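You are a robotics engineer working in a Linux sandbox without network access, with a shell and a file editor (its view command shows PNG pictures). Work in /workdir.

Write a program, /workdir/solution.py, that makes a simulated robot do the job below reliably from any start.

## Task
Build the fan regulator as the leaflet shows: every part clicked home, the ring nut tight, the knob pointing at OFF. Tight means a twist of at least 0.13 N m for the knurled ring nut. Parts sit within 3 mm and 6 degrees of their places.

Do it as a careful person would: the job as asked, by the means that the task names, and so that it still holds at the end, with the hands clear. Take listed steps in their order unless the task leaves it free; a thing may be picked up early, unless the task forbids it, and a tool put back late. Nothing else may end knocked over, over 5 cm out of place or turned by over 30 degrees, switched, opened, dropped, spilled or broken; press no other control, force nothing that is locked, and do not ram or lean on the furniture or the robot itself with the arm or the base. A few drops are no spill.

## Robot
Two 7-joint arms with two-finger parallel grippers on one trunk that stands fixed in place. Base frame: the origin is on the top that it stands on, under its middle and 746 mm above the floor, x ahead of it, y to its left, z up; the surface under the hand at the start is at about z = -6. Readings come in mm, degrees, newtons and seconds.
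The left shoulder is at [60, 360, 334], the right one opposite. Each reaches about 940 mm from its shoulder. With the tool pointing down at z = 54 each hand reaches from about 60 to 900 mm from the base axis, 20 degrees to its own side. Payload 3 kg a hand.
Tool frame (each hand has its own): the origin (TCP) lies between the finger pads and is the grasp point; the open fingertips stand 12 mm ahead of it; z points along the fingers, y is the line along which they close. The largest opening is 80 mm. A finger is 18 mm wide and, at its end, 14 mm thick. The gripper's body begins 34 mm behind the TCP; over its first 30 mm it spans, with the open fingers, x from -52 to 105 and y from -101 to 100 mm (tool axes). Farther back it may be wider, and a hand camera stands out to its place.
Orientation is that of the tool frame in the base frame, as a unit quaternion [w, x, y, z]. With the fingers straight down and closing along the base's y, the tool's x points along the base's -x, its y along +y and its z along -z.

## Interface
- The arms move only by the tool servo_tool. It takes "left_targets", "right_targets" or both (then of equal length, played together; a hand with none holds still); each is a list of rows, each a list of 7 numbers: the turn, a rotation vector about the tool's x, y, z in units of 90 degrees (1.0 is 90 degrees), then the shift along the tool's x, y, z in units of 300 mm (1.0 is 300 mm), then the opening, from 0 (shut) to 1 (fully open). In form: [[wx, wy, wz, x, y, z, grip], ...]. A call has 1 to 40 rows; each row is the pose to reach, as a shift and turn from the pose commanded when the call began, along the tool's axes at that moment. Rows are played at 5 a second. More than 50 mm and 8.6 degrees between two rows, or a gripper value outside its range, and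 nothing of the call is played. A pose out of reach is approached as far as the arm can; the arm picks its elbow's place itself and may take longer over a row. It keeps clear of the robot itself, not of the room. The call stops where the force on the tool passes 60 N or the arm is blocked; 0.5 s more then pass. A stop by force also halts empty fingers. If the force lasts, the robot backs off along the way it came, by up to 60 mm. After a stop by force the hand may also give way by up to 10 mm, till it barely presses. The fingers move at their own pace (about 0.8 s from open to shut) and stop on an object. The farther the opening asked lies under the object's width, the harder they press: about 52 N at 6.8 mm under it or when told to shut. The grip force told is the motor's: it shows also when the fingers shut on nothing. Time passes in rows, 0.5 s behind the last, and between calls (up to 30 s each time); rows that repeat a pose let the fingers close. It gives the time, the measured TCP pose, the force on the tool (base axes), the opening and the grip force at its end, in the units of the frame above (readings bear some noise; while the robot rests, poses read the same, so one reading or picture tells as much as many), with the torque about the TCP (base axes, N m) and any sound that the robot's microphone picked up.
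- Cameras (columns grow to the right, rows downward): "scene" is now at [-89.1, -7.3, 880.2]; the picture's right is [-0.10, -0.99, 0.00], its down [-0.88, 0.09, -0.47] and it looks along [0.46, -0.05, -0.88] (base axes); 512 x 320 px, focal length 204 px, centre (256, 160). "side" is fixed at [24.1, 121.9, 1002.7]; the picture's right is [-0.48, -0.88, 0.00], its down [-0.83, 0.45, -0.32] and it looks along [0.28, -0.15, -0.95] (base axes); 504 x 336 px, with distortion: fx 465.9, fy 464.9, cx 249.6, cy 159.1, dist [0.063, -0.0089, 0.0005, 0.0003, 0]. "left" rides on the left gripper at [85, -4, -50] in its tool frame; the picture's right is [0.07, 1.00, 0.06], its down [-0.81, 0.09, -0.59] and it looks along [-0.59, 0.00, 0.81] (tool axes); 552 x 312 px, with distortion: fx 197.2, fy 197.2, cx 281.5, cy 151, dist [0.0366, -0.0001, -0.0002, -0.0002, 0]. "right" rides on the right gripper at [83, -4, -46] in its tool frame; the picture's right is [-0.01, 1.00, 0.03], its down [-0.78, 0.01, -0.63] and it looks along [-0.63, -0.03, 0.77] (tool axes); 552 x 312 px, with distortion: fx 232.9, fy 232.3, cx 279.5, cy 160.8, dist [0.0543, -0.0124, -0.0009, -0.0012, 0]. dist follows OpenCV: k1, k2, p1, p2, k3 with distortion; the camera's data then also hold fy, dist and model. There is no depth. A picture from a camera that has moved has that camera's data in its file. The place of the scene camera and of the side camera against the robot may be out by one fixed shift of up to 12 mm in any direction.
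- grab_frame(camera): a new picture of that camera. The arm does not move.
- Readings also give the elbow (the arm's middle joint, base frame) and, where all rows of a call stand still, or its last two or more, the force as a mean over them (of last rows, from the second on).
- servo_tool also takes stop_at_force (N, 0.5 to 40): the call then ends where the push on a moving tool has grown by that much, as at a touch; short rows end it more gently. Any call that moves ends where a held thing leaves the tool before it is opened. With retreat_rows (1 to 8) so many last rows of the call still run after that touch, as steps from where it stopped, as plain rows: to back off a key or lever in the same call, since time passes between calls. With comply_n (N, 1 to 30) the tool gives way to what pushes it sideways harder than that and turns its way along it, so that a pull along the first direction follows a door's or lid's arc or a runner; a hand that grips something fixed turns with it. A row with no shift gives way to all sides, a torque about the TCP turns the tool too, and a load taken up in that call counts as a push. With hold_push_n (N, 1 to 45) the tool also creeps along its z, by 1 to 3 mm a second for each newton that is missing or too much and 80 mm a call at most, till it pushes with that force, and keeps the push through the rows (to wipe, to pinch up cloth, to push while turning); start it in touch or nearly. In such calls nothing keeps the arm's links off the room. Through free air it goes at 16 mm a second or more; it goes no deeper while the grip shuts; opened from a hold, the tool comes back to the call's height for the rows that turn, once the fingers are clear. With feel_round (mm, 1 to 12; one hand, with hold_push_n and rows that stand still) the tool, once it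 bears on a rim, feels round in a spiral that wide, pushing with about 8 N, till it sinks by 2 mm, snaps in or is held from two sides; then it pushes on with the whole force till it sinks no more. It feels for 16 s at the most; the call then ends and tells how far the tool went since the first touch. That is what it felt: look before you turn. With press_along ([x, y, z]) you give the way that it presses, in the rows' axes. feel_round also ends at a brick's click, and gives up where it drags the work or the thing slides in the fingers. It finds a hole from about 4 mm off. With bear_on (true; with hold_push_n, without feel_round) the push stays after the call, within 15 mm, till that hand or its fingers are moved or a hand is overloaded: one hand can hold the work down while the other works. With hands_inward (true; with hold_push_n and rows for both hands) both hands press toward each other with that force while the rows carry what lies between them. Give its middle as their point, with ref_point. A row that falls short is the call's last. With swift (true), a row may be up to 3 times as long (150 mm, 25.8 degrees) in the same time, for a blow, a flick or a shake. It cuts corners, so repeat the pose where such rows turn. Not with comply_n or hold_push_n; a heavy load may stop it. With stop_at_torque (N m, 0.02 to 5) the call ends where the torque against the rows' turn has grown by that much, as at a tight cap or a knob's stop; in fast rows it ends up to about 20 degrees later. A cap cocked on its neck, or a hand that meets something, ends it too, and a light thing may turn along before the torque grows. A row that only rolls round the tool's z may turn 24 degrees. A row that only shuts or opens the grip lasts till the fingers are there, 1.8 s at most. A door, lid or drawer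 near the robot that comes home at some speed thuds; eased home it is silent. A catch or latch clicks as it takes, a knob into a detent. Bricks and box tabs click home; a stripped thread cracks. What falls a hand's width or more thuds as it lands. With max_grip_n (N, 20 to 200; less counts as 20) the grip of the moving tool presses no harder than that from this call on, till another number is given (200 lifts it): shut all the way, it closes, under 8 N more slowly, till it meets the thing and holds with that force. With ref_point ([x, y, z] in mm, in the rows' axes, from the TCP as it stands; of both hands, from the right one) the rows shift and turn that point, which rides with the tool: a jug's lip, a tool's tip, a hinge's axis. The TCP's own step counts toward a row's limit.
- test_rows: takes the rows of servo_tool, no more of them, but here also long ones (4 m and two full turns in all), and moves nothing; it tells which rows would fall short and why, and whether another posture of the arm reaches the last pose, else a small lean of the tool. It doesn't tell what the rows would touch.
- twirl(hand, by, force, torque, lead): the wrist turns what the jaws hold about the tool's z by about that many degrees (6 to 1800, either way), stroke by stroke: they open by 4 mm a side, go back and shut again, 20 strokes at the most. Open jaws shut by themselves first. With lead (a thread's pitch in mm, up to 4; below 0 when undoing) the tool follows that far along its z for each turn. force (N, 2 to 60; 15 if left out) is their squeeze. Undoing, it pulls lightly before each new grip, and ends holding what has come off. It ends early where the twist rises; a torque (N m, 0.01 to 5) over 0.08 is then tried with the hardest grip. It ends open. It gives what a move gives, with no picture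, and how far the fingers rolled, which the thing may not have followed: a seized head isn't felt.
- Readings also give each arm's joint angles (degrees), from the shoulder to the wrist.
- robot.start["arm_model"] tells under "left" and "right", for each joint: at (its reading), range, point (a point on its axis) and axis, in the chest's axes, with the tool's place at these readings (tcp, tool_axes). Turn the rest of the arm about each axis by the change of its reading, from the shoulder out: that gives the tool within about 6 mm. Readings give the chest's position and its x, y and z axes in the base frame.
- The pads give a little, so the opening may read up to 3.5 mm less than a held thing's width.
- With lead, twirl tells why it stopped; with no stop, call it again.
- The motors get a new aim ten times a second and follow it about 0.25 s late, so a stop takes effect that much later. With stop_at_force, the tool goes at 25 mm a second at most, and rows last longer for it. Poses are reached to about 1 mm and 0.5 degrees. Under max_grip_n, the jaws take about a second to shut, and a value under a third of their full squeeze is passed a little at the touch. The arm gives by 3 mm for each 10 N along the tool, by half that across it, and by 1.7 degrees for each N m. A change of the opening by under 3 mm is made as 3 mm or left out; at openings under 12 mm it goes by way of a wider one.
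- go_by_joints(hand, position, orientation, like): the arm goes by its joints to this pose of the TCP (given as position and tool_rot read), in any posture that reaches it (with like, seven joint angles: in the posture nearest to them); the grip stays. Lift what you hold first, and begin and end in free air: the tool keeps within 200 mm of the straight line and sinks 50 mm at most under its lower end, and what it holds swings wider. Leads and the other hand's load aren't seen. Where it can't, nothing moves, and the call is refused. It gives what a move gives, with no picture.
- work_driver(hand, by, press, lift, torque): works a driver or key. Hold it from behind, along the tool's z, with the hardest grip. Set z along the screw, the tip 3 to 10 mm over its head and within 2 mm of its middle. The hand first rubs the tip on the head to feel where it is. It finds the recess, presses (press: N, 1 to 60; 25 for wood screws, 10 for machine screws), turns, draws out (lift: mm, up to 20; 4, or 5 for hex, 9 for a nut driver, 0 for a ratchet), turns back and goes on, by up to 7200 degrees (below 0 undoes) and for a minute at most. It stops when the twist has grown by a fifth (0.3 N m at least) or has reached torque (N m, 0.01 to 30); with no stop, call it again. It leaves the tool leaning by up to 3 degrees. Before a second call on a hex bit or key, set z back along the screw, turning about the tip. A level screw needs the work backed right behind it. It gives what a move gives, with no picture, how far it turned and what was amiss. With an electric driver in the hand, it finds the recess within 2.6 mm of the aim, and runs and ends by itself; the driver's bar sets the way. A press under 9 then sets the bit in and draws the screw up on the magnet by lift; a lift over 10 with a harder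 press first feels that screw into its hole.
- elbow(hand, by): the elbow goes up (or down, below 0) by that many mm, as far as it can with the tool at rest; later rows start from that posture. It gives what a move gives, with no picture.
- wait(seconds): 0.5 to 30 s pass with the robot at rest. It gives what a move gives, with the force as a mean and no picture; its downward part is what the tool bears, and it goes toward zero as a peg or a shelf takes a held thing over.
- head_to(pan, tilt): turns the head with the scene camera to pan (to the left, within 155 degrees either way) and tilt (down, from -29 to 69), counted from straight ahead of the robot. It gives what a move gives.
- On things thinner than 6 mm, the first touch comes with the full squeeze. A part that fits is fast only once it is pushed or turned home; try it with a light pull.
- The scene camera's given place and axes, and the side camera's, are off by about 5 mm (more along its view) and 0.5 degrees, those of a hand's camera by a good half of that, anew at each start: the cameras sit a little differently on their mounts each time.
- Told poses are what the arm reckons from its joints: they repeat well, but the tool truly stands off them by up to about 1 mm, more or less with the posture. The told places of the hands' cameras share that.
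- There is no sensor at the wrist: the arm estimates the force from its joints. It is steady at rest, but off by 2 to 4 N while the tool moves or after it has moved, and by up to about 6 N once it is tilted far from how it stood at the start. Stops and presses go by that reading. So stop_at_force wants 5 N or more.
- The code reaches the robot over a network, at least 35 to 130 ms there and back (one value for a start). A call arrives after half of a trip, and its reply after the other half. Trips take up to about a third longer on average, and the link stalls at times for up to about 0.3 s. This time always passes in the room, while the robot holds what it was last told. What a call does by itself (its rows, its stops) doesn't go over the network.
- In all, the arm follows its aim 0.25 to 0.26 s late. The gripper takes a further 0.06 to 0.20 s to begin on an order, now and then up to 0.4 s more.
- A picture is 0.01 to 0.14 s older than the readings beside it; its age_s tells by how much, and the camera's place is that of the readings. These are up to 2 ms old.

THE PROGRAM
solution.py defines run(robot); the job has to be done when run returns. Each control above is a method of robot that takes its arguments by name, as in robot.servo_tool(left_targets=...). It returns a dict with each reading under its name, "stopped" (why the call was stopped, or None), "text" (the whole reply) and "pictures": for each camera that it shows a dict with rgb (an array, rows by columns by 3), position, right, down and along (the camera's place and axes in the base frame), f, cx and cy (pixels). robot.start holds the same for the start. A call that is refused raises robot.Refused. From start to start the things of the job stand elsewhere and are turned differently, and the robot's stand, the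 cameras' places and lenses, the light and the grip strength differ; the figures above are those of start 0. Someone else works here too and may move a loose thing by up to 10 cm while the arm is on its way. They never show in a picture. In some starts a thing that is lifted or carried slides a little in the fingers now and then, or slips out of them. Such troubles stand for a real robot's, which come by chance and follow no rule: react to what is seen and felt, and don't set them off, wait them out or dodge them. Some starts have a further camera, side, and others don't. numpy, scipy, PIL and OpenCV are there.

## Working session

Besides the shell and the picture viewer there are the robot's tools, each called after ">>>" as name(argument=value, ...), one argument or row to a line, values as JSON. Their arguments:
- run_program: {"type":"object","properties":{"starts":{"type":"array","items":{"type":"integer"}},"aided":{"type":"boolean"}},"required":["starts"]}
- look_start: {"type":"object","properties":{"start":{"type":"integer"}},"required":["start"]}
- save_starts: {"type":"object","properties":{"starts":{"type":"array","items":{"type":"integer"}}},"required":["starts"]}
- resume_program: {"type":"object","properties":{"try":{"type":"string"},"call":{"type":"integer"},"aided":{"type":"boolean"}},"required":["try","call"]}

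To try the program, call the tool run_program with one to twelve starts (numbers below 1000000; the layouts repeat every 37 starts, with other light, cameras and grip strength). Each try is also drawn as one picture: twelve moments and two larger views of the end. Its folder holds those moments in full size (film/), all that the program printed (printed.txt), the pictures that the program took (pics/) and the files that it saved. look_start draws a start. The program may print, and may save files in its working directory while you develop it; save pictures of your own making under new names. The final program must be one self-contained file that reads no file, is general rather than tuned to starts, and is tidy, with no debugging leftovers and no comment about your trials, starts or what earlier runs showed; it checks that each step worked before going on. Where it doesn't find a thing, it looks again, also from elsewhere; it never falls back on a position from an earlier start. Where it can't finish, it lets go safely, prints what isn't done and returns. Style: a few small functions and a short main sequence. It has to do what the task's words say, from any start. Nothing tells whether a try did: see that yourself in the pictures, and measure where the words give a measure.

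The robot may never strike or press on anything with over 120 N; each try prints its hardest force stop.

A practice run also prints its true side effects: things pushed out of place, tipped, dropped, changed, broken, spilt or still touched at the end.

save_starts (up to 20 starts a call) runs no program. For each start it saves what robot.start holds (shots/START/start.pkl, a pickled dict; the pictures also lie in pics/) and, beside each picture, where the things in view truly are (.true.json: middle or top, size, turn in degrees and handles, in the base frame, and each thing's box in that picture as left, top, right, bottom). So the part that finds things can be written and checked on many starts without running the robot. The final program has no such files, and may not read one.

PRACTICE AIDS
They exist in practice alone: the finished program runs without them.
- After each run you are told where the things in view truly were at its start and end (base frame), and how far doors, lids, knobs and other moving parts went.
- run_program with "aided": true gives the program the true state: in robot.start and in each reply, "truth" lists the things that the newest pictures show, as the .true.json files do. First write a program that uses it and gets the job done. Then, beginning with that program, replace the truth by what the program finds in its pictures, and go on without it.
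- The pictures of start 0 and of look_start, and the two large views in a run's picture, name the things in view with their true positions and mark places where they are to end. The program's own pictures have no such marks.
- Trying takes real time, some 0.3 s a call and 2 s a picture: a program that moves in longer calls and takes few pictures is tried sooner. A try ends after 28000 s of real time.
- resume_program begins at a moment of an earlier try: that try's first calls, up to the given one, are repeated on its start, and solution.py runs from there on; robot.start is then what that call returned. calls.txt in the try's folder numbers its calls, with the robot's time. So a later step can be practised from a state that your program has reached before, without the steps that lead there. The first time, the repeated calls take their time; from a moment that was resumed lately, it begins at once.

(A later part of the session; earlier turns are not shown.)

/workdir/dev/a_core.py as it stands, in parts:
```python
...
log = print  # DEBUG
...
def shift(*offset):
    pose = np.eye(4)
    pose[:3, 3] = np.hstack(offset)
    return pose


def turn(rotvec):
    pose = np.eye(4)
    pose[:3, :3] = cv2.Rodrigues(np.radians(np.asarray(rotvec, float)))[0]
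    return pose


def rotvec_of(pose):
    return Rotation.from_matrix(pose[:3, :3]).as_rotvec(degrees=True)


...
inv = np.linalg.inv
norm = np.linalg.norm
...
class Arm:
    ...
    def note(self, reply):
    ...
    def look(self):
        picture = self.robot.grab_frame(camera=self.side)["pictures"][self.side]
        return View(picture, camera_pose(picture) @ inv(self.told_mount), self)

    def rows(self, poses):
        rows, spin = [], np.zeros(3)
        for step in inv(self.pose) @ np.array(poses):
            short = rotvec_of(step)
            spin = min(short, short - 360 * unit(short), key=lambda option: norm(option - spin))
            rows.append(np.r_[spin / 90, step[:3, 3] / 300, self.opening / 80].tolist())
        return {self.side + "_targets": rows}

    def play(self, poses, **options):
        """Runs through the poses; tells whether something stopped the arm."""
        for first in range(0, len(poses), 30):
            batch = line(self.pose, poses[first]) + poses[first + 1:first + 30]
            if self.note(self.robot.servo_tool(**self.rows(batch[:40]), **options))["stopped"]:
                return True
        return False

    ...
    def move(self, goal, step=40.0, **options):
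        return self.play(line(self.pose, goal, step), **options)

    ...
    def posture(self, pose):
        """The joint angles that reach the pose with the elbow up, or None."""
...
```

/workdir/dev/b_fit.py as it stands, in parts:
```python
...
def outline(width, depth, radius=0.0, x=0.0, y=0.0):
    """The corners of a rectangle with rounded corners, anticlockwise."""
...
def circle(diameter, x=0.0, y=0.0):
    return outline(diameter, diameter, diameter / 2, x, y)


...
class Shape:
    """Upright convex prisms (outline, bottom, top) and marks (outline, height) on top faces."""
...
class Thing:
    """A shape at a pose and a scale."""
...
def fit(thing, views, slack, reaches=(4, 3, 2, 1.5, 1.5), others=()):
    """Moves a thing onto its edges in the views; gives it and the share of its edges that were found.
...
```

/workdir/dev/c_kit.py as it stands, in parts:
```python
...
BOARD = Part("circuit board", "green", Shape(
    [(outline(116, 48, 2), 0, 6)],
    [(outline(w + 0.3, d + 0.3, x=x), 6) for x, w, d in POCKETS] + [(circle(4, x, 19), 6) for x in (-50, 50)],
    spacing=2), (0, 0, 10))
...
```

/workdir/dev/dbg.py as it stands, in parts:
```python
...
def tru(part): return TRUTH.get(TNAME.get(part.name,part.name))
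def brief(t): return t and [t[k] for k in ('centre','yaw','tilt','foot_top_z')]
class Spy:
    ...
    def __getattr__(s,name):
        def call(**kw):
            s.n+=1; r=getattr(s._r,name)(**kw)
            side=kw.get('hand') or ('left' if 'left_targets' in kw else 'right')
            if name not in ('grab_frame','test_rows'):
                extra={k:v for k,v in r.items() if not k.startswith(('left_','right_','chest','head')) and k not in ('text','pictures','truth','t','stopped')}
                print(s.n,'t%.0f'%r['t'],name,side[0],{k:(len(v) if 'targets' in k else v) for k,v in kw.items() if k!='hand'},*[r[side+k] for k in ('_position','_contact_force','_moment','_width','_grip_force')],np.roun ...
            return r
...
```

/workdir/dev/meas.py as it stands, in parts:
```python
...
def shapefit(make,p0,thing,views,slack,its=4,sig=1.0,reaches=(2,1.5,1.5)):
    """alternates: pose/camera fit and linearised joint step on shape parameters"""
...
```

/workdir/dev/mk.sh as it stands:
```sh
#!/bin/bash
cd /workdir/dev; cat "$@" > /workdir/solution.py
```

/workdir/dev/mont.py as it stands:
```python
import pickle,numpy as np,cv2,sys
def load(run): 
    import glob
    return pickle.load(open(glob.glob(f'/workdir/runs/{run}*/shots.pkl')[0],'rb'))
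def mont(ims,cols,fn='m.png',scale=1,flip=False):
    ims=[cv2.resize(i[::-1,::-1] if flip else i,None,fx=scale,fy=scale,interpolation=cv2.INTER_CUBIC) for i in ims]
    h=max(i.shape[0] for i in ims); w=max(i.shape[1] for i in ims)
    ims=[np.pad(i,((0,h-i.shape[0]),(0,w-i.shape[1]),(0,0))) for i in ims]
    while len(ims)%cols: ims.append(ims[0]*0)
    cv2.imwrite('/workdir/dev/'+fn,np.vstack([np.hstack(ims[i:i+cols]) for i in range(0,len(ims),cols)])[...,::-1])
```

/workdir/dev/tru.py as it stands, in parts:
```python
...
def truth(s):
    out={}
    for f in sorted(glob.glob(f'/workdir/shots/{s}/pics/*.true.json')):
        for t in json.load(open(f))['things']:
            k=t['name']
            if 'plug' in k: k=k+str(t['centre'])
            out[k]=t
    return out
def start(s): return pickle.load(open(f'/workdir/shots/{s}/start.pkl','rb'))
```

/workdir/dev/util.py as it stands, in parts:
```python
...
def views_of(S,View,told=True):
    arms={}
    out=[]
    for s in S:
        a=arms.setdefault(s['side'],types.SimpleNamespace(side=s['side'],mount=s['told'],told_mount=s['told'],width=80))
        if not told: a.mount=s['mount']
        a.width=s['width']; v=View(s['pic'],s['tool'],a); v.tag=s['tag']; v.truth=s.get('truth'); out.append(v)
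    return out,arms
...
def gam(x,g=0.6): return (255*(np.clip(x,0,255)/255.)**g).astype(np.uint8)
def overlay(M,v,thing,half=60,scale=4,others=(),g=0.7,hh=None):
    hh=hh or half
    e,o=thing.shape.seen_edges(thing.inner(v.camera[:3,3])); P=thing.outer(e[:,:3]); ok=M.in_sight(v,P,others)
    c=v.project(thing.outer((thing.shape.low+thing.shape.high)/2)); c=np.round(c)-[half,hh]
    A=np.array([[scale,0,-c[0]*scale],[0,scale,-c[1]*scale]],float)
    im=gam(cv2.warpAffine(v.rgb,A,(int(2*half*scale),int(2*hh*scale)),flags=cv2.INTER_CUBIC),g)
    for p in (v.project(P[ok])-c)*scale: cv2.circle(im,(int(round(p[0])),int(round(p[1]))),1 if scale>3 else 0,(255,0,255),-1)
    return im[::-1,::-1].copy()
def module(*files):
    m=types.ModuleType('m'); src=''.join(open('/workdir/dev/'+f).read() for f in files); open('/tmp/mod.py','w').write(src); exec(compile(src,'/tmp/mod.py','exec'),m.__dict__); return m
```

>>> run_program(
  starts=[0],
  aided=true,
)

```text
start 0: the program ran to its end; ended at 6 s after 6 calls; force stops 0; side effects: none; picture: runs/007_start0/film.png
truly, at the start (base frame, mm): dial plate middle [422.0, -267.0, 18.0], turned -12.0 degrees; circuit board middle [364.0, 197.0, 18.0], turned -101.0 degrees; rotary switch middle [226.0, 281.0, 17.0], turned -117.0 degrees; large capacitor middle [297.0, 293.0, 10.0], turned -107.0 degrees; medium capacitor middle [318.0, -99.0, 9.0], turned -39.0 degrees; small capacitor middle [489.0, -72.0, -3.0], turned -150.0 degrees; ceramic resistor middle [287.0, -17.0, 9.0], turned -24.0 degrees; terminal block middle [467.0, -367.0, -2.0], turned -140.0 degrees; regulator cover middle [380.0, -181.0, 21.0], turned 16.0 degrees; knurled ring nut middle [241.0, -378.0, -3.0], turned 78.0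 degrees; regulator knob middle [268.0, -56.0, 13.0], turned -100.0 degrees; fan regulator leaflet middle [595.0, 94.0, 126.0], turned -84.0 degrees; yellow link lead middle [349.0, -523.0, -5.0]; regulator base middle [352.0, -7.0, 14.0], turned -84.0 degrees; yellow link plug middle [267.0, -540.0, -2.0], turned 116.0 degrees; yellow link plug middle [287.0, -557.0, -2.0], turned 96.0 degrees
truly, at the end (base frame, mm): dial plate middle [422.0, -267.0, 18.0], turned -12.0 degrees; circuit board middle [364.0, 197.0, 18.0], turned -101.0 degrees; rotary switch middle [226.0, 281.0, 17.0], turned -117.0 degrees; large capacitor middle [297.0, 293.0, 10.0], turned -107.0 degrees; medium capacitor middle [318.0, -99.0, 9.0], turned -39.0 degrees; small capacitor middle [489.0, -72.0, -3.0], turned -150.0 degrees; ceramic resistor middle [287.0, -17.0, 9.0], turned -24.0 degrees; terminal block middle [467.0, -367.0, -2.0], turned -140.0 degrees; regulator cover middle [380.0, -181.0, 21.0], turned 16.0 degrees; knurled ring nut middle [241.0, -378.0, -3.0], turned 78.0 degrees; regulator knob middle [268.0, -56.0, 13.0], turned -100.0 degrees
EXC
```

```bash
cd /workdir/runs/007_start0; cat log.txt spy.txt; cat calls.txt | cut -c1-200
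```

```text
Traceback (most recent call last):
  File "solution.py", line 689, in run
    try: run2(Spy(robot))
         ~~~~^^^^^^^^^^^^
  File "solution.py", line 720, in run2
    arms,obs=setup(robot,('left',)); a=arms[0]; s=a.nest.scale
             ~~~~~^^^^^^^^^^^^^^^^^
  File "solution.py", line 701, in setup
    b=T['regulator base']; s=SC[0]=T['regulator kit board']['size'][0]/701
                                   ~^^^^^^^^^^^^^^^^^^^^^^^
KeyError: 'regulator kit board'

real 3 cpu 0 pics 0
1 t1 servo_tool l {'left_targets': 2} [581.3, 177.3, 350.6] [-0.8, -0.6, -0.7] [-0.04, -0.06, -0.01] 80.1 0.1 [13, 0, 7, 116, 0, 64, 19]  {"left joints allow a turn about the tool's z of": [220.0, -90.0]}
3 t4 servo_tool l {'left_targets': 10} [399.7, 360.4, 429.8] [-0.5, -0.4, -0.2] [0.01, -0.14, 0.01] 80.1 0.0 [5, -40, -4, 141, -2, 79, 3]  {"left joints allow a turn about the tool's z of": [270.0, -180.0]}
4 t4 servo_tool r {'right_targets': 2} [418.0, -302.1, 350.0] [-0.2, -0.4, -1.1] [0.04, -0.02, -0.13] 80.1 0.0 [4, -34, 4, 149, 3, 65, 7]  {"right joints allow a turn about the tool's z of": [170.0, -270.0]}
6 t6 servo_tool r {'right_targets': 6} [400.7, -360.6, 430.2] [-0.8, 1.0, -1.3] [-0.16, 0.05, -0.04] 80.1 0.1 [1, -40, -1, 141, -1, 79, 1]  {"right joints allow a turn about the tool's z of": [180.0, -270.0]}
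1 1.0 s servo_tool
2 1.0 s test_rows
3 3.6 s servo_tool
4 4.5 s servo_tool
5 4.6 s test_rows
6 6.4 s servo_tool
```

```bash
cd /workdir/dev; python - <<'E'
s=open('dbg.py').read()
s=s.replace("not k.startswith(('left_','right_','chest','head'))","not k.startswith(('left','right','chest','head'))")
open('dbg.py','w').write(s)
s=open('e5.py').read()
s=s.replace("    T=TRUTH\n","    import sys; sys.path.insert(0,'/workdir/dev'); import tru as TR; T=TRUTH; T.update({**TR.truth(int(os.getcwd().split('start')[-1])),**T})\n")
open('e5.py','w').write(s)
E
./mk.sh a_core.py b_fit.py c_kit.py d_move.py dbg.py e5.py
```

```text
(no output)
```

>>> run_program(
  starts=[0],
  aided=true,
)

```text
start 0: the program ran to its end; ended at 6 s after 6 calls; force stops 0; side effects: none; picture: runs/008_start0/film.png
truly, at the start (base frame, mm): dial plate middle [422.0, -267.0, 18.0], turned -12.0 degrees; circuit board middle [364.0, 197.0, 18.0], turned -101.0 degrees; rotary switch middle [226.0, 281.0, 17.0], turned -117.0 degrees; large capacitor middle [297.0, 293.0, 10.0], turned -107.0 degrees; medium capacitor middle [318.0, -99.0, 9.0], turned -39.0 degrees; small capacitor middle [489.0, -72.0, -3.0], turned -150.0 degrees; ceramic resistor middle [287.0, -17.0, 9.0], turned -24.0 degrees; terminal block middle [467.0, -367.0, -2.0], turned -140.0 degrees; regulator cover middle [380.0, -181.0, 21.0], turned 16.0 degrees; knurled ring nut middle [241.0, -378.0, -3.0], turned 78.0 degrees; regulator knob middle [268.0, -56.0, 13.0], turned -100.0 degrees; fan regulator leaflet middle [595.0, 94.0, 126.0], turned -84.0 degrees; yellow link lead middle [349.0, -523.0, -5.0]; regulator base middle [352.0, -7.0, 14.0], turned -84.0 degrees; yellow link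 plug middle [267.0, -540.0, -2.0], turned 116.0 degrees; yellow link plug middle [287.0, -557.0, -2.0], turned 96.0 degrees
truly, at the end (base frame, mm): dial plate middle [422.0, -267.0, 18.0], turned -12.0 degrees; circuit board middle [364.0, 197.0, 18.0], turned -101.0 degrees; rotary switch middle [226.0, 281.0, 17.0], turned -117.0 degrees; large capacitor middle [297.0, 293.0, 10.0], turned -107.0 degrees; medium capacitor middle [318.0, -99.0, 9.0], turned -39.0 degrees; small capacitor middle [489.0, -72.0, -3.0], turned -150.0 degrees; ceramic resistor middle [287.0, -17.0, 9.0], turned -24.0 degrees; terminal block middle [467.0, -367.0, -2.0], turned -140.0 degrees; regulator cover middle [380.0, -181.0, 21.0], turned 16.0 degrees; knurled ring nut middle [241.0, -378.0, -3.0], turned 78.0 degrees; regulator knob middle [268.0, -56.0, 13.0], turned -100.0 degrees
EXC
```

```bash
cd /workdir/runs/008_start0; cat log.txt; tail -n +5 spy.txt | cut -c1-190 | head -32
```

```text
Traceback (most recent call last):
  File "solution.py", line 689, in run
    try: run2(Spy(robot))
         ~~~~^^^^^^^^^^^^
  File "solution.py", line 720, in run2
    arms,obs=setup(robot,('left',)); a=arms[0]; s=a.nest.scale
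             ~~~~~^^^^^^^^^^^^^^^^^
  File "solution.py", line 701, in setup
    b=T['regulator base']; s=SC[0]=T['regulator kit board']['size'][0]/701
                                   ~^^^^^^^^^^^^^^^^^^^^^^^
KeyError: 'regulator kit board'

real 3 cpu 0 pics 0
```

```bash
cd /workdir/dev; sed -i "s|T\['regulator kit board'\]\['size'\]\[0\]/701|T['regulator base']['size'][0]/128|" e5.py; ./mk.sh a_core.py b_fit.py c_kit.py d_move.py dbg.py e5.py
```

```text
(no output)
```

>>> run_program(
  starts=[0],
  aided=true,
)

```text
start 0: the program ran to its end; ended at 20 s after 16 calls; force stops 0; side effects: none; picture: runs/009_start0/film.png
truly, at the start (base frame, mm): dial plate middle [422.0, -267.0, 18.0], turned -12.0 degrees; circuit board middle [364.0, 197.0, 18.0], turned -101.0 degrees; rotary switch middle [226.0, 281.0, 17.0], turned -117.0 degrees; large capacitor middle [297.0, 293.0, 10.0], turned -107.0 degrees; medium capacitor middle [318.0, -99.0, 9.0], turned -39.0 degrees; small capacitor middle [489.0, -72.0, -3.0], turned -150.0 degrees; ceramic resistor middle [287.0, -17.0, 9.0], turned -24.0 degrees; terminal block middle [467.0, -367.0, -2.0], turned -140.0 degrees; regulator cover middle [380.0, -181.0, 21.0], turned 16.0 degrees; knurled ring nut middle [241.0, -378.0, -3.0], turned 78.0 degrees; regulator knob middle [268.0, -56.0, 13.0], turned -100.0 degrees; fan regulator leaflet middle [595.0, 94.0, 126.0], turned -84.0 degrees; yellow link lead middle [349.0, -523.0, -5.0]; regulator base middle [352.0, -7.0, 14.0], turned -84.0 degrees; yellow link plug middle [267.0, -540.0, -2.0], turned 116.0 degrees; yellow link plug middle [287.0, -557.0, -2.0], turned 96.0 degrees
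truly, at the end (base frame, mm): dial plate middle [422.0, -267.0, 18.0], turned -12.0 degrees; circuit board middle [364.0, 197.0, 18.0], turned -101.0 degrees; rotary switch middle [226.0, 281.0, 17.0], turned -117.0 degrees; large capacitor middle [297.0, 293.0, 10.0], turned -107.0 degrees; medium capacitor middle [318.0, -99.0, 9.0], turned -39.0 degrees; small capacitor middle [489.0, -72.0, -3.0], turned -150.0 degrees; ceramic resistor middle [287.0, -17.0, 9.0], turned -24.0 degrees; terminal block middle [467.0, -367.0, -2.0], turned -140.0 degrees; regulator cover middle [380.0, -181.0, 21.0], turned 16.0 degrees; knurled ring nut middle [241.0, -378.0, -3.0], turned 78.0 degrees; regulator knob middle [268.0, -56.0, 13.0], turned -100.0 degrees; regulator base middle [352.0, -7.0, 14.0], turned -84.0 degrees; regulator kit board middle [342.0, -8.0, 5.0], turned -84.0 degrees; fan regulator leaflet middle [595.0, 94.0, 126.0], turned -84.0 degrees
EXC
```

```bash
cd /workdir/runs/009_start0; cat log.txt; tail -n +5 spy.txt | cut -c1-190 | head -32
```

```text
Traceback (most recent call last):
  File "solution.py", line 689, in run
    try: run2(Spy(robot))
         ~~~~^^^^^^^^^^^^
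  File "solution.py", line 720, in run2
    arms,obs=setup(robot,('left',)); a=arms[0]; s=a.nest.scale
             ~~~~~^^^^^^^^^^^^^^^^^
  File "solution.py", line 710, in setup
    vs+=look_around(a,N[:3,3]+8*Z,135,obs,(-120,-40,40,120))
        ~~~~~~~~~~~^^^^^^^^^^^^^^^^^^^^^^^^^^^^^^^^^^^^^^^^^
  File "solution.py", line 649, in look_around
    if arm.polar(arm.pose)[3] > middle:
       ^^^^^^^^^
AttributeError: 'Arm' object has no attribute 'polar'. Did you mean: 'play'?

real 10 cpu 1 pics 3
8 t10 servo_tool l {'left_targets': 14} [314.2, 40.4, 224.4] [0.2, -0.9, -1.1] [0.08, -0.01, 0.01] 80.1 0.1 [33, -15, 19, 152, 7, 43, -6]  
11 t13 servo_tool l {'left_targets': 12} [395.3, -0.8, 66.7] [-1.1, -0.9, -0.4] [-0.05, -0.09, 0.04] 80.1 0.0 [26, 30, 14, 120, 22, 57, 31]  
14 t18 servo_tool l {'left_targets': 24} [334.3, -15.8, 62.2] [0.3, 1.2, 0.6] [-0.15, 0.09, -0.04] 80.1 0.0 [44, 25, 17, 130, -46, 53, -20]  
15 t20 servo_tool l {'left_targets': 5} [318.6, -33.5, 66.7] [0.2, 1.0, -0.1] [0.01, 0.07, 0.05] 80.1 0.0 [47, 24, 18, 132, -58, 52, -30]  
```

```bash
cd /workdir/dev; sed -i 's|if arm.polar(arm.pose)\[3\] > middle:|if arm.sign * arm.joints[6] > middle:|' d_move.py
cat > smoke.py <<'E'
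"""kinematic stand-in for the robot, to catch coding errors"""
import sys,os,copy
sys.path.insert(0,'/workdir/dev')
from util import *
import tru as TR
from scipy.spatial.transform import Rotation as Ro
K=module('a_core.py')
class Fake:
    class Refused(Exception): pass
    def __init__(s,n):
        s.start=TR.start(n); s.start['truth']=list(TR.truth(n).values()); s.r=dict(s.start)
        s.a={k:K.Arm(s,k) for k in ('left','right')}
    def set(s,side,P,w=None):
        s.a[side].pose=P; x,y,z,ww=Ro.from_matrix(P[:3,:3]).as_quat(); s.r=dict(s.r)
        s.r[side+'_position']=P[:3,3].round(2).tolist(); s.r[side+'_tool_rot']=[ww,x,y,z]; q=s.a[side].posture(P)
        if q is not None: s.r[side+'_joint angles']=q.tolist()
        if w is not None: s.r[side+'_width']=w
        return s.r
    def servo_tool(s,**kw):
        side='left' if 'left_targets' in kw else 'right'; rows=np.array(kw[side+'_targets']); P0=s.a[side].pose; last=P0
        assert 1<=len(rows)<=40
        for r in rows:
            P=P0@K.shift(r[3:6]*300)@K.turn(r[:3]*90); d=np.linalg.inv(last)@P; last=P
            assert np.linalg.norm(d[:3,3])<50 and np.linalg.norm(K.rotvec_of(d))<8.6,(d,)
        s.r['t']+=len(rows)*.2+.5
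        return s.set(side,P,rows[-1,6]*80)
    def test_rows(s,**kw): return dict(text='every row is in reach')
    def grab_frame(s,camera):
        p=dict(s.start['pictures'][camera]); C=s.a[camera].pose@s.a[camera].mount
        p.update(position=C[:3,3],right=C[:3,0],down=C[:3,1],along=C[:3,2]); return dict(pictures={camera:p},truth=s.start['truth'])
    def __getattr__(s,n): return lambda **kw: s.r
if __name__=='__main__':
    n=int(sys.argv[1]); os.makedirs(f'/tmp/smoke_start{n}',exist_ok=True); os.chdir(f'/tmp/smoke_start{n}')
    m={}; exec(compile(open('/workdir/solution.py').read(),'/workdir/solution.py','exec'),m); m['run'](Fake(n)); os.system('tail -n %s log.txt'%(sys.argv[2:] or [8])[0])
E
./mk.sh a_core.py b_fit.py c_kit.py d_move.py dbg.py e5.py; python smoke.py 0
```

```text
-9.0 [-0.01  0.04 -9.5 ] [0. 0. 0.] None
-10.5 [ -0.01   0.04 -11.  ] [0. 0. 0.] None
-12.0 [ -0.01   0.05 -12.5 ] [0. 0. 0.] None
-13.5 [ -0.01   0.05 -14.  ] [0. 0. 0.] None
-15.0 [ -0.01   0.06 -15.5 ] [0. 0. 0.] None
[[364.0, 197.0, 18.0], -101.0, 0, [16.0, 21.0]]
[[364.0, 197.0, 18.0], -101.0, 0, [16.0, 21.0]]
real 1 cpu 2 pics 16
```

>>> run_program(
  starts=[0],
  aided=true,
)

```text
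start 0: the program ran to its end; ended at 88 s after 83 calls; force stops 0; side effects: none; picture: runs/010_start0/film.png
truly, at the start (base frame, mm): dial plate middle [422.0, -267.0, 18.0], turned -12.0 degrees; circuit board middle [364.0, 197.0, 18.0], turned -101.0 degrees; rotary switch middle [226.0, 281.0, 17.0], turned -117.0 degrees; large capacitor middle [297.0, 293.0, 10.0], turned -107.0 degrees; medium capacitor middle [318.0, -99.0, 9.0], turned -39.0 degrees; small capacitor middle [489.0, -72.0, -3.0], turned -150.0 degrees; ceramic resistor middle [287.0, -17.0, 9.0], turned -24.0 degrees; terminal block middle [467.0, -367.0, -2.0], turned -140.0 degrees; regulator cover middle [380.0, -181.0, 21.0], turned 16.0 degrees; knurled ring nut middle [241.0, -378.0, -3.0], turned 78.0 degrees; regulator knob middle [268.0, -56.0, 13.0], turned -100.0 degrees; fan regulator leaflet middle [595.0, 94.0, 126.0], turned -84.0 degrees; yellow link lead middle [349.0, -523.0, -5.0]; regulator base middle [352.0, -7.0, 14.0], turned -84.0 degrees; yellow link plug middle [267.0, -540.0, -2.0], turned 116.0 degrees; yellow link plug middle [287.0, -557.0, -2.0], turned 96.0 degrees
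truly, at the end (base frame, mm): dial plate middle [422.0, -267.0, 18.0], turned -12.0 degrees; circuit board middle [352.0, -8.0, 19.0], turned -84.0 degrees; rotary switch middle [226.0, 281.0, 17.0], turned -117.0 degrees; large capacitor middle [297.0, 293.0, 10.0], turned -107.0 degrees; medium capacitor middle [318.0, -100.0, 9.0], turned -39.0 degrees; small capacitor middle [489.0, -72.0, -3.0], turned -150.0 degrees; ceramic resistor middle [287.0, -17.0, 9.0], turned -24.0 degrees; terminal block middle [467.0, -367.0, -2.0], turned -140.0 degrees; regulator cover middle [380.0, -181.0, 21.0], turned 16.0 degrees; knurled ring nut middle [241.0, -378.0, -3.0], turned 78.0 degrees; regulator knob middle [268.0, -56.0, 13.0], turned -100.0 degrees; regulator base middle [352.0, -8.0, 14.0], turned -84.0 degrees; regulator kit board middle [343.0, -8.0, 5.0], turned -84.0 degrees; fan regulator leaflet middle [595.0, 94.0, 126.0], turned -84.0 degrees
```

```bash
cd /workdir/runs/010_start0; cat log.txt | cut -c1-900; grep -B1 -A1 elbow spy.txt | cut -c1-190 | head -22; grep -i click spy.txt
```

```text
left 7 0.5430724118863424 [351.64  -6.69   5.39] [ -0.13   0.08 -84.36] 0.9218195210736463 0.921875 [-2.07 -1.32  0.33]
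board 0.76004730449135 [363.38 196.77  15.6 ] [   0.26   -0.16 -100.94] [[364.0, 197.0, 18.0], -101.0, 0, [16.0, 21.0]]
True
grip 43.4 [-0.6 -1.1  0.5]
True
[[352.0, -7.0, 31.0], -84.0, 1, [28.0, 34.0]]
12.0 [ 0.05  0.47 11.49] [ 0.3 -0.7 -0.6] None
10.5 [ 0.07  0.67 10.19] [ 0.4 -0.6 -1.1] None
9.0 [-0.15  0.49  8.79] [ 1.1  0.1 -1.6] None
7.5 [0.06 0.58 7.59] [-0.2 -0.4 -1. ] None
6.0 [-0.14  0.6   5.39] [ 0.1 -0.8 -0.3] None
4.5 [-0.04  0.59  4.39] [-0.2 -1.9 -0.1] None
3.0 [-0.24  0.62  2.79] [ 0.   0.5 -0.9] None
1.5 [-0.01  0.75  2.39] [-0.3 -0.9  1.3] None
0.0 [0.52 0.82 2.29] [-2.   0.   4.7] None
-1.5 [0.62 0.84 2.09] [-3.9  0.3 10.2] None
-3.0 [0.73 0.93 2.09] [-4.3  0.7 12.7] None
-4.5 [0.71 0.95 1.99] [-3.1  1.8 17.3] None
-6.0 [0.81 0.94 1.99] [-3.6  2.9 19.9] None
-7.5 [0.91 0.93 1.99] [-4.5  3.6 22.7] None
-9.0 [1.06 1.12 1.69] [-5.7  5.2 28.1] None
-10.5 [1.16 1.11 1.69] [-6.4  5.7 30.7] None
-12.0 [1.26 1.07 1.39] [-7.6  7.6 36.1] None
-13.5 [1.11 0.54 0.49] [-10.2   7.6  37.6] None
-15.0 [1.21 0.53 0.49] [-11.7   9.1  42.1] None
[[353.0, -8.0, 18.0], -84.0, 0, [16.0, 21.0]]
[[352.0, -8.0, 19.0], -84.0, 0, [16.0, 21.0]]
real 66 cpu 2 pics 16
18 t23 servo_tool l {'left_targets': 12} [341.4, -9.2, 73.9] [-0.4, -0.1, -0.7] [-0.12, 0.0, 0.07] 80.1 0.0 [12, 21, 36, 142, -32, 23, -121]  
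21 t24 elbow l {'by': 150} [341.1, -9.3, 73.9] [-0.1, -0.7, 0.2] [-0.03, -0.07, 0.08] 80.1 0.0 [24, 18, 25, 143, -22, 21, -128]  
22 t28 servo_tool l {'left_targets': 13} [351.4, -17.2, 74.9] [0.2, -0.8, -0.9] [0.07, 0.08, 0.03] 80.1 0.0 [39, 18, 12, 141, -10, 22, -57]  
```

```bash
cd /workdir/runs/010_start0; sed -n 44,76p calls.txt | tr '\n' ';'; cd /workdir/dev; cat > v2.py <<'E'
from util import *
import sys
S=load(sys.argv[1]); tags=sys.argv[2].split(',')
ims=[gam(s['pic']['rgb'],0.75) for i,s in enumerate(S) if s['tag'] in tags or str(i) in tags]
print([i for i,s in enumerate(S) if s['tag'] in tags or str(i) in tags])
mont(ims,int(sys.argv[3]),flip=True,scale=float(sys.argv[4]))
E
python v2.py 010 11,12,13,14 2 1.4
```

```text
44 53.3 s servo_tool;45 53.3 s grab_frame;46 53.4 s test_rows;47 55.6 s servo_tool;48 56.3 s servo_tool;49 57.1 s servo_tool;50 57.8 s servo_tool;51 58.6 s servo_tool;52 58.6 s grab_frame;53 59.4 s servo_tool;54 60.2 s servo_tool;55 60.9 s servo_tool;56 61.7 s servo_tool;57 62.4 s servo_tool;58 63.2 s servo_tool;59 64.0 s servo_tool;60 64.7 s servo_tool;61 65.5 s servo_tool;62 66.2 s servo_tool;63 67.0 s servo_tool;64 67.7 s servo_tool;65 68.5 s servo_tool;66 69.2 s servo_tool;67 70.0 s servo_tool;68 70.8 s servo_tool;69 71.5 s servo_tool;70 72.3 s servo_tool;71 73.0 s servo_tool;72 73.1 s grab_frame;73 75.0 s servo_tool;74 76.1 s servo_tool;75 76.2 s test_rows;76 79.6 s servo_tool;[11, 12, 13, 14]
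```

View /workdir/dev/m.png

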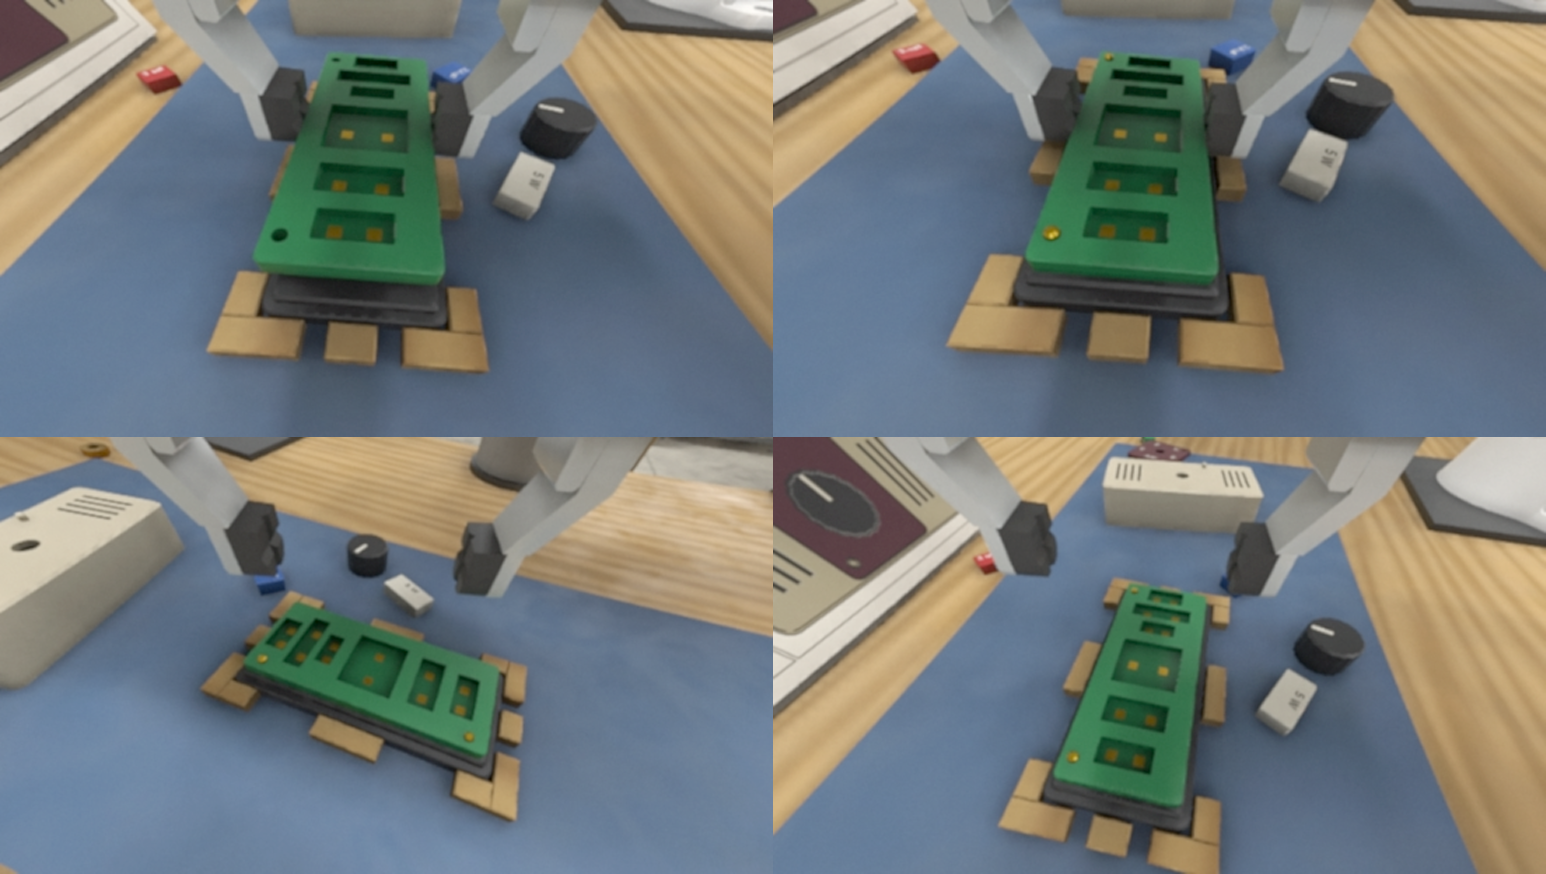

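```bash
cd /workdir/dev; cat > e6.py <<'E'
def resumed(robot):
    import sys; sys.path.insert(0,'/workdir/dev'); import tru as TR
    now=robot.start; robot.start=TR.start(0)
    arms=[Arm(robot,'left'),Arm(robot,'right')]
    for a in arms: a.note(now)
    return arms
def run2(robot):
    a=resumed(robot)[0]; a.opening=0
    a.move(shift(-10*Z)@a.pose,2,stop_at_force=6); log(a.reply['text'])
    for f in (10,20,30,38,45):
        a.play([a.pose]*12,hold_push_n=f); log(f,a.position,a.force,[l for l in a.reply['text'].split('\n') if not l.startswith(('left','right','chest','head'))])
    a.look(); log(brief(tru(BOARD)),brief(TRUTH['regulator base']))
    for i in range(6):
        a.play([shift(1.5*Z)@a.pose]); log(a.position,a.force,a.width,[l for l in a.reply['text'].split('\n') if not l.startswith(('left','right','chest','head'))])
    a.look(); log(brief(tru(BOARD)),brief(TRUTH['regulator base']))
    a.move(shift(25*Z)@a.pose,5);log(a.position,a.force,a.width);a.look(); log(brief(tru(BOARD)),brief(TRUTH['regulator base']))
E
./mk.sh a_core.py b_fit.py c_kit.py d_move.py dbg.py e6.py
```

```text
(no output)
```

>>> resume_program(
  try="010_start0",
  call=57,
  aided=true,
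)

```text
start 0: the program ran to its end; ended at 85 s after 16 calls; force stops 0; side effects: fr base is still touched; fr board is still touched; picture: runs/011_start0/film.png
truly, at the start (base frame, mm): dial plate middle [422.0, -267.0, 18.0], turned -12.0 degrees; circuit board middle [364.0, 197.0, 18.0], turned -101.0 degrees; rotary switch middle [226.0, 281.0, 17.0], turned -117.0 degrees; large capacitor middle [297.0, 293.0, 10.0], turned -107.0 degrees; medium capacitor middle [318.0, -99.0, 9.0], turned -39.0 degrees; small capacitor middle [489.0, -72.0, -3.0], turned -150.0 degrees; ceramic resistor middle [287.0, -17.0, 9.0], turned -24.0 degrees; terminal block middle [467.0, -367.0, -2.0], turned -140.0 degrees; regulator cover middle [380.0, -181.0, 21.0], turned 16.0 degrees; knurled ring nut middle [241.0, -378.0, -3.0], turned 78.0 degrees; regulator knob middle [268.0, -56.0, 13.0], turned -100.0 degrees; fan regulator leaflet middle [595.0, 94.0, 126.0], turned -84.0 degrees; yellow link lead middle [349.0, -523.0, -5.0]; regulator base middle [352.0, -7.0, 14.0], turned -84.0 degrees; yellow link plug middle [267.0, -540.0, -2.0], turned 116.0 degrees; yellow link plug middle [287.0, -557.0, -2.0], turned 96.0 degrees
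truly, at the end (base frame, mm): dial plate middle [422.0, -267.0, 18.0], turned -12.0 degrees; circuit board middle [352.0, -7.0, 35.0], turned -84.0 degrees; rotary switch middle [226.0, 281.0, 17.0], turned -117.0 degrees; large capacitor middle [297.0, 292.0, 10.0], turned -107.0 degrees; medium capacitor middle [318.0, -100.0, 9.0], turned -39.0 degrees; small capacitor middle [489.0, -72.0, -3.0], turned -150.0 degrees; ceramic resistor middle [287.0, -18.0, 9.0], turned -24.0 degrees; terminal block middle [467.0, -367.0, -2.0], turned -140.0 degrees; regulator cover middle [380.0, -182.0, 21.0], turned 16.0 degrees; knurled ring nut middle [241.0, -378.0, -3.0], turned 78.0 degrees; regulator knob middle [268.0, -56.0, 13.0], turned -100.0 degrees; regulator base middle [352.0, -7.0, 31.0], turned -84.0 degrees; regulator kit board middle [343.0, -8.0, 5.0], turned -84.0 degrees; fan regulator leaflet middle [595.0, 94.0, 126.0], turned -84.0 degrees
```

```bash
cd /workdir/runs/; ls | tail -2; cat 011*/log.txt | cut -c1-700
```

```text
010_start0
011_start0
t: 63.8
left_position: [352.5, -7.6, 29.7]
left_tool_rot: [-0.002, 0.673, 0.74, 0.001]
left_contact_force: [-0.9, -1.1, 0.4]
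left_moment: [0.07, -0.1, 0.13]
left_width: 43.4
left_grip_force: 51.9
left_joint angles: [57.3, 24.5, -4.6, 140.8, 7.2, 15.1, -38.4]
left_elbow: [177.0, 189.9, 587.1]
right_position: [400.8, -360.1, 430.2]
right_tool_rot: [0.0, 0.0, 1.0, 0.0]
right_contact_force: [-0.6, -0.1, 0.2]
right_moment: [-0.04, 0.02, 0.02]
right_width: 80.1
right_grip_force: 0.1
right_joint angles: [1.3, -40.0, -1.0, 141.0, -0.6, 79.0, 0.7]
right_elbow: [-79.9, -364.8, 629.0]
left joints allow a turn about the tool's z of: [220.0, -200.0]
chest position: [0.1, -0.1, 333.9]
chest axes: [[1.0, 0.0, 0.0], [0.0, 1.0, 0.0], [0.0, 0.0, 1.0]]
head pan, tilt: [-5.8, 62.2]
stopped in row 4 (left hand): the force on the tool changed by as much as was asked; the commanded pose now lies on the row's line, as far along as the tool got
10 [352.6  -8.   29.2] [-4.  -0.1  9.4] ['t: 66.8']
20 [352.8  -8.3  29.1] [-3.8  2.4 19.4] ['t: 69.7']
30 [352.8  -8.5  28.9] [-6.4  5.7 30.1] ['t: 72.7']
38 [352.6  -8.   27.7] [-9.9  7.7 37.3] ['t: 75.7', 'heard: snap']
45 [352.6  -8.   27.7] [-11.6  10.6  45.5] ['t: 78.6']
[[353.0, -8.0, 18.0], -84.0, 0, [16.0, 21.0]] [[353.0, -8.0, 14.0], -84.0, 0, [4.0, 23.0]]
[352.6  -8.   27.7] [-10.5   9.   40.4] 43.4 ['t: 79.4']
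[352.7  -8.1  27.7] [-9.8  8.3 37.4] 43.4 ['t: 80.2']
[352.7  -8.1  27.7] [-8.7  6.6 32.3] 43.4 ['t: 81.0']
[352.7  -8.1  27.7] [-7.9  5.8 29.3] 43.4 ['t: 81.7']
[352.7  -8.1  27.8] [-6.6  4.3 24. ] 43.4 ['t: 82.5']
[352.7  -8.1  27.8] [-6.   3.5 21.4] 43.4 ['t: 83.2']
[[353.0, -8.0, 18.0], -84.0, 0, [16.0, 21.0]] [[353.0, -8.0, 14.0], -84.0, 0, [5.0, 23.0]]
[352.1  -7.1  44.6] [-0.7  0.2 -1.7] 43.4
[[352.0, -7.0, 35.0], -84.0, 0, [32.0, 38.0]] [[352.0, -7.0, 31.0], -84.0, 0, [21.0, 40.0]]
real 33 cpu 1 pics 3
```

```bash
cd /workdir/dev; grep -h heard ../runs/011*/spy.txt ../runs/010*/spy.txt | cut -c1-260; cat > t6.py <<'E'
from meas import *
import meas
M=module('a_core.py','b_fit.py','c_kit.py'); K=M
S=load('010_start0'); V,arms=views_of(S,View,told=False); a=arms['left']
N=shift(351.64,-6.69,5.39)@turn([-0.13,0.08,-84.36]); s=0.9218
vs=[v for v in V if v.tag=='after']
th,q=fit(Thing(K.BOARD.shape,N@shift(0,0,11),s),vs,[2,2,2,1,1,1]); print(q,(inv(N)@th.pose)[:3,3]/s,rotvec_of(inv(N)@th.pose))
def nest(w,d,h1,w2,d2,h2,hp,dp,hb):
    return Shape([(outline(w, d, 4), 0, h1), (outline(w2, d2, 2), h1, h2)]
             + [(circle(dp, x, 19), h2, hp) for x in (-50, 50)]
             + [(outline(32, 9.6, y=35.1 * v), 0, hb) for v in (1, -1)]
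             + [(outline(9.6, 14.6, x=70.2 * u), 0, hb) for u in (1, -1)]
             + [(outline(9.6, 24.5, x=70.2 * u, y=27.65 * v), 0, hb) for u, v in K.SIDES]
             + [(outline(24.6, 9.6, x=62.7 * u, y=35.1 * v), 0, hb) for u, v in K.SIDES], spacing=2.3)
vs=[v for v in V if v.tag=='nest']
th2=shapefit(nest,dict(w=128,d=58,h1=7,w2=123,d2=53,h2=11,hp=20,dp=3.6,hb=6),Thing(None,N,s),vs,[2,2,2,.3,.3,1,0,2,2,2,.3,.3,.3],its=5)
ims=[overlay(M,v,th2,110,3.3,hh=70,g=0.5) for v in vs[1:5]]
V,arms=views_of(load('006_start7'),View)
for side,a in arms.items():
    vs=[v for v in V if v.arm is a and v.tag=='nest']
    n,q=fit(Thing(th2.shape,shift(371,60,7)@turn(-94*Z),.93),vs,[5,5,5,.3,.3,2,.03,3,3,3,.3,.3,.3],(12,8,6,4,3,2,1.5,1.5)); print(side,q,n.position,n.scale)
    vs=[v for v in V if v.arm is a and v.tag=='cover']
    if vs:
        t=[t for t in vs[0].truth if t['name']=='regulator cover'][0]; print(t)
        def cover(w,d,h,r,hole,vl,v0,vs_): return Shape([(outline(w,d,r),0,h)],[(circle(hole),h)]+[(outline(1.8,vl,x=side*(v0+vs_*i)),h) for i in range(4) for side in (1,-1)],spacing=2.5)
        c=shapefit(cover,dict(w=128,d=58,h=31,r=4,hole=10,vl=31,v0=36,vs_=6),Thing(None,shift(*t['centre'][:2],7)@turn(t['yaw']*Z),.93),vs,[3,3,.3,.3,.3,3])
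        ims+=[overlay(M,v,c,110,3.3,hh=70,g=0.9) for v in vs[:2]]
mont(ims,2)
E
python t6.py
```

```text
5 t76 servo_tool l {'left_targets': 12, 'hold_push_n': 38} [352.6, -8.0, 27.7] [-9.9, 7.7, 37.3] [0.31, 0.01, 0.13] 43.4 52.0 [57, 25, -4, 141, 7, 14, -38]  {'heard': 'snap'}
70 t72 servo_tool l {'left_targets': 1} [352.4, -8.3, 27.7] [-10.2, 7.6, 37.6] [0.17, -0.07, 0.16] 43.4 51.3 [57, 25, -4, 141, 7, 14, -38]  {'heard': 'snap'}
0.7959012188024045 [ 0.74  0.68 11.26] [0.54 0.03 0.09]
q 0.62 mad 0.335 {'w': 128.59, 'd': 58.8, 'h1': 6.5, 'w2': 119.65, 'd2': 51.71, 'h2': 10.98, 'hp': 17.53, 'dp': 3.47, 'hb': 5.08} [351.59  -6.71   6.04] [ -0.02  -0.02 -84.5 ] scale 0.9218 cam [-2.15 -1.28  0.45] [-0.01 -0.05  0.46]
left 0.6237662497652539 [371.4   60.27   8.62] 0.925710709921783
right 0.6804464887882841 [371.32  59.81   7.97] 0.9212159370832096
{'name': 'regulator cover', 'centre': [455.0, -52.0, 23.0], 'size': [119.0, 54.0, 32.0], 'yaw': -56.0, 'tilt': 0, 'foot_top_z': [7.0, 39.0]}
q 0.79 mad 0.204 {'w': 127.49, 'd': 57.64, 'h': 30.82, 'r': 3.92, 'hole': 10.52, 'vl': 31.0, 'v0': 36.32, 'vs_': 6.0} [455.12 -52.21   5.7 ] [ -0.33  -1.16 -56.74] scale 0.9300 cam [ 3.9   0.83 -7.22] [0.07 0.02 0.07]
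```

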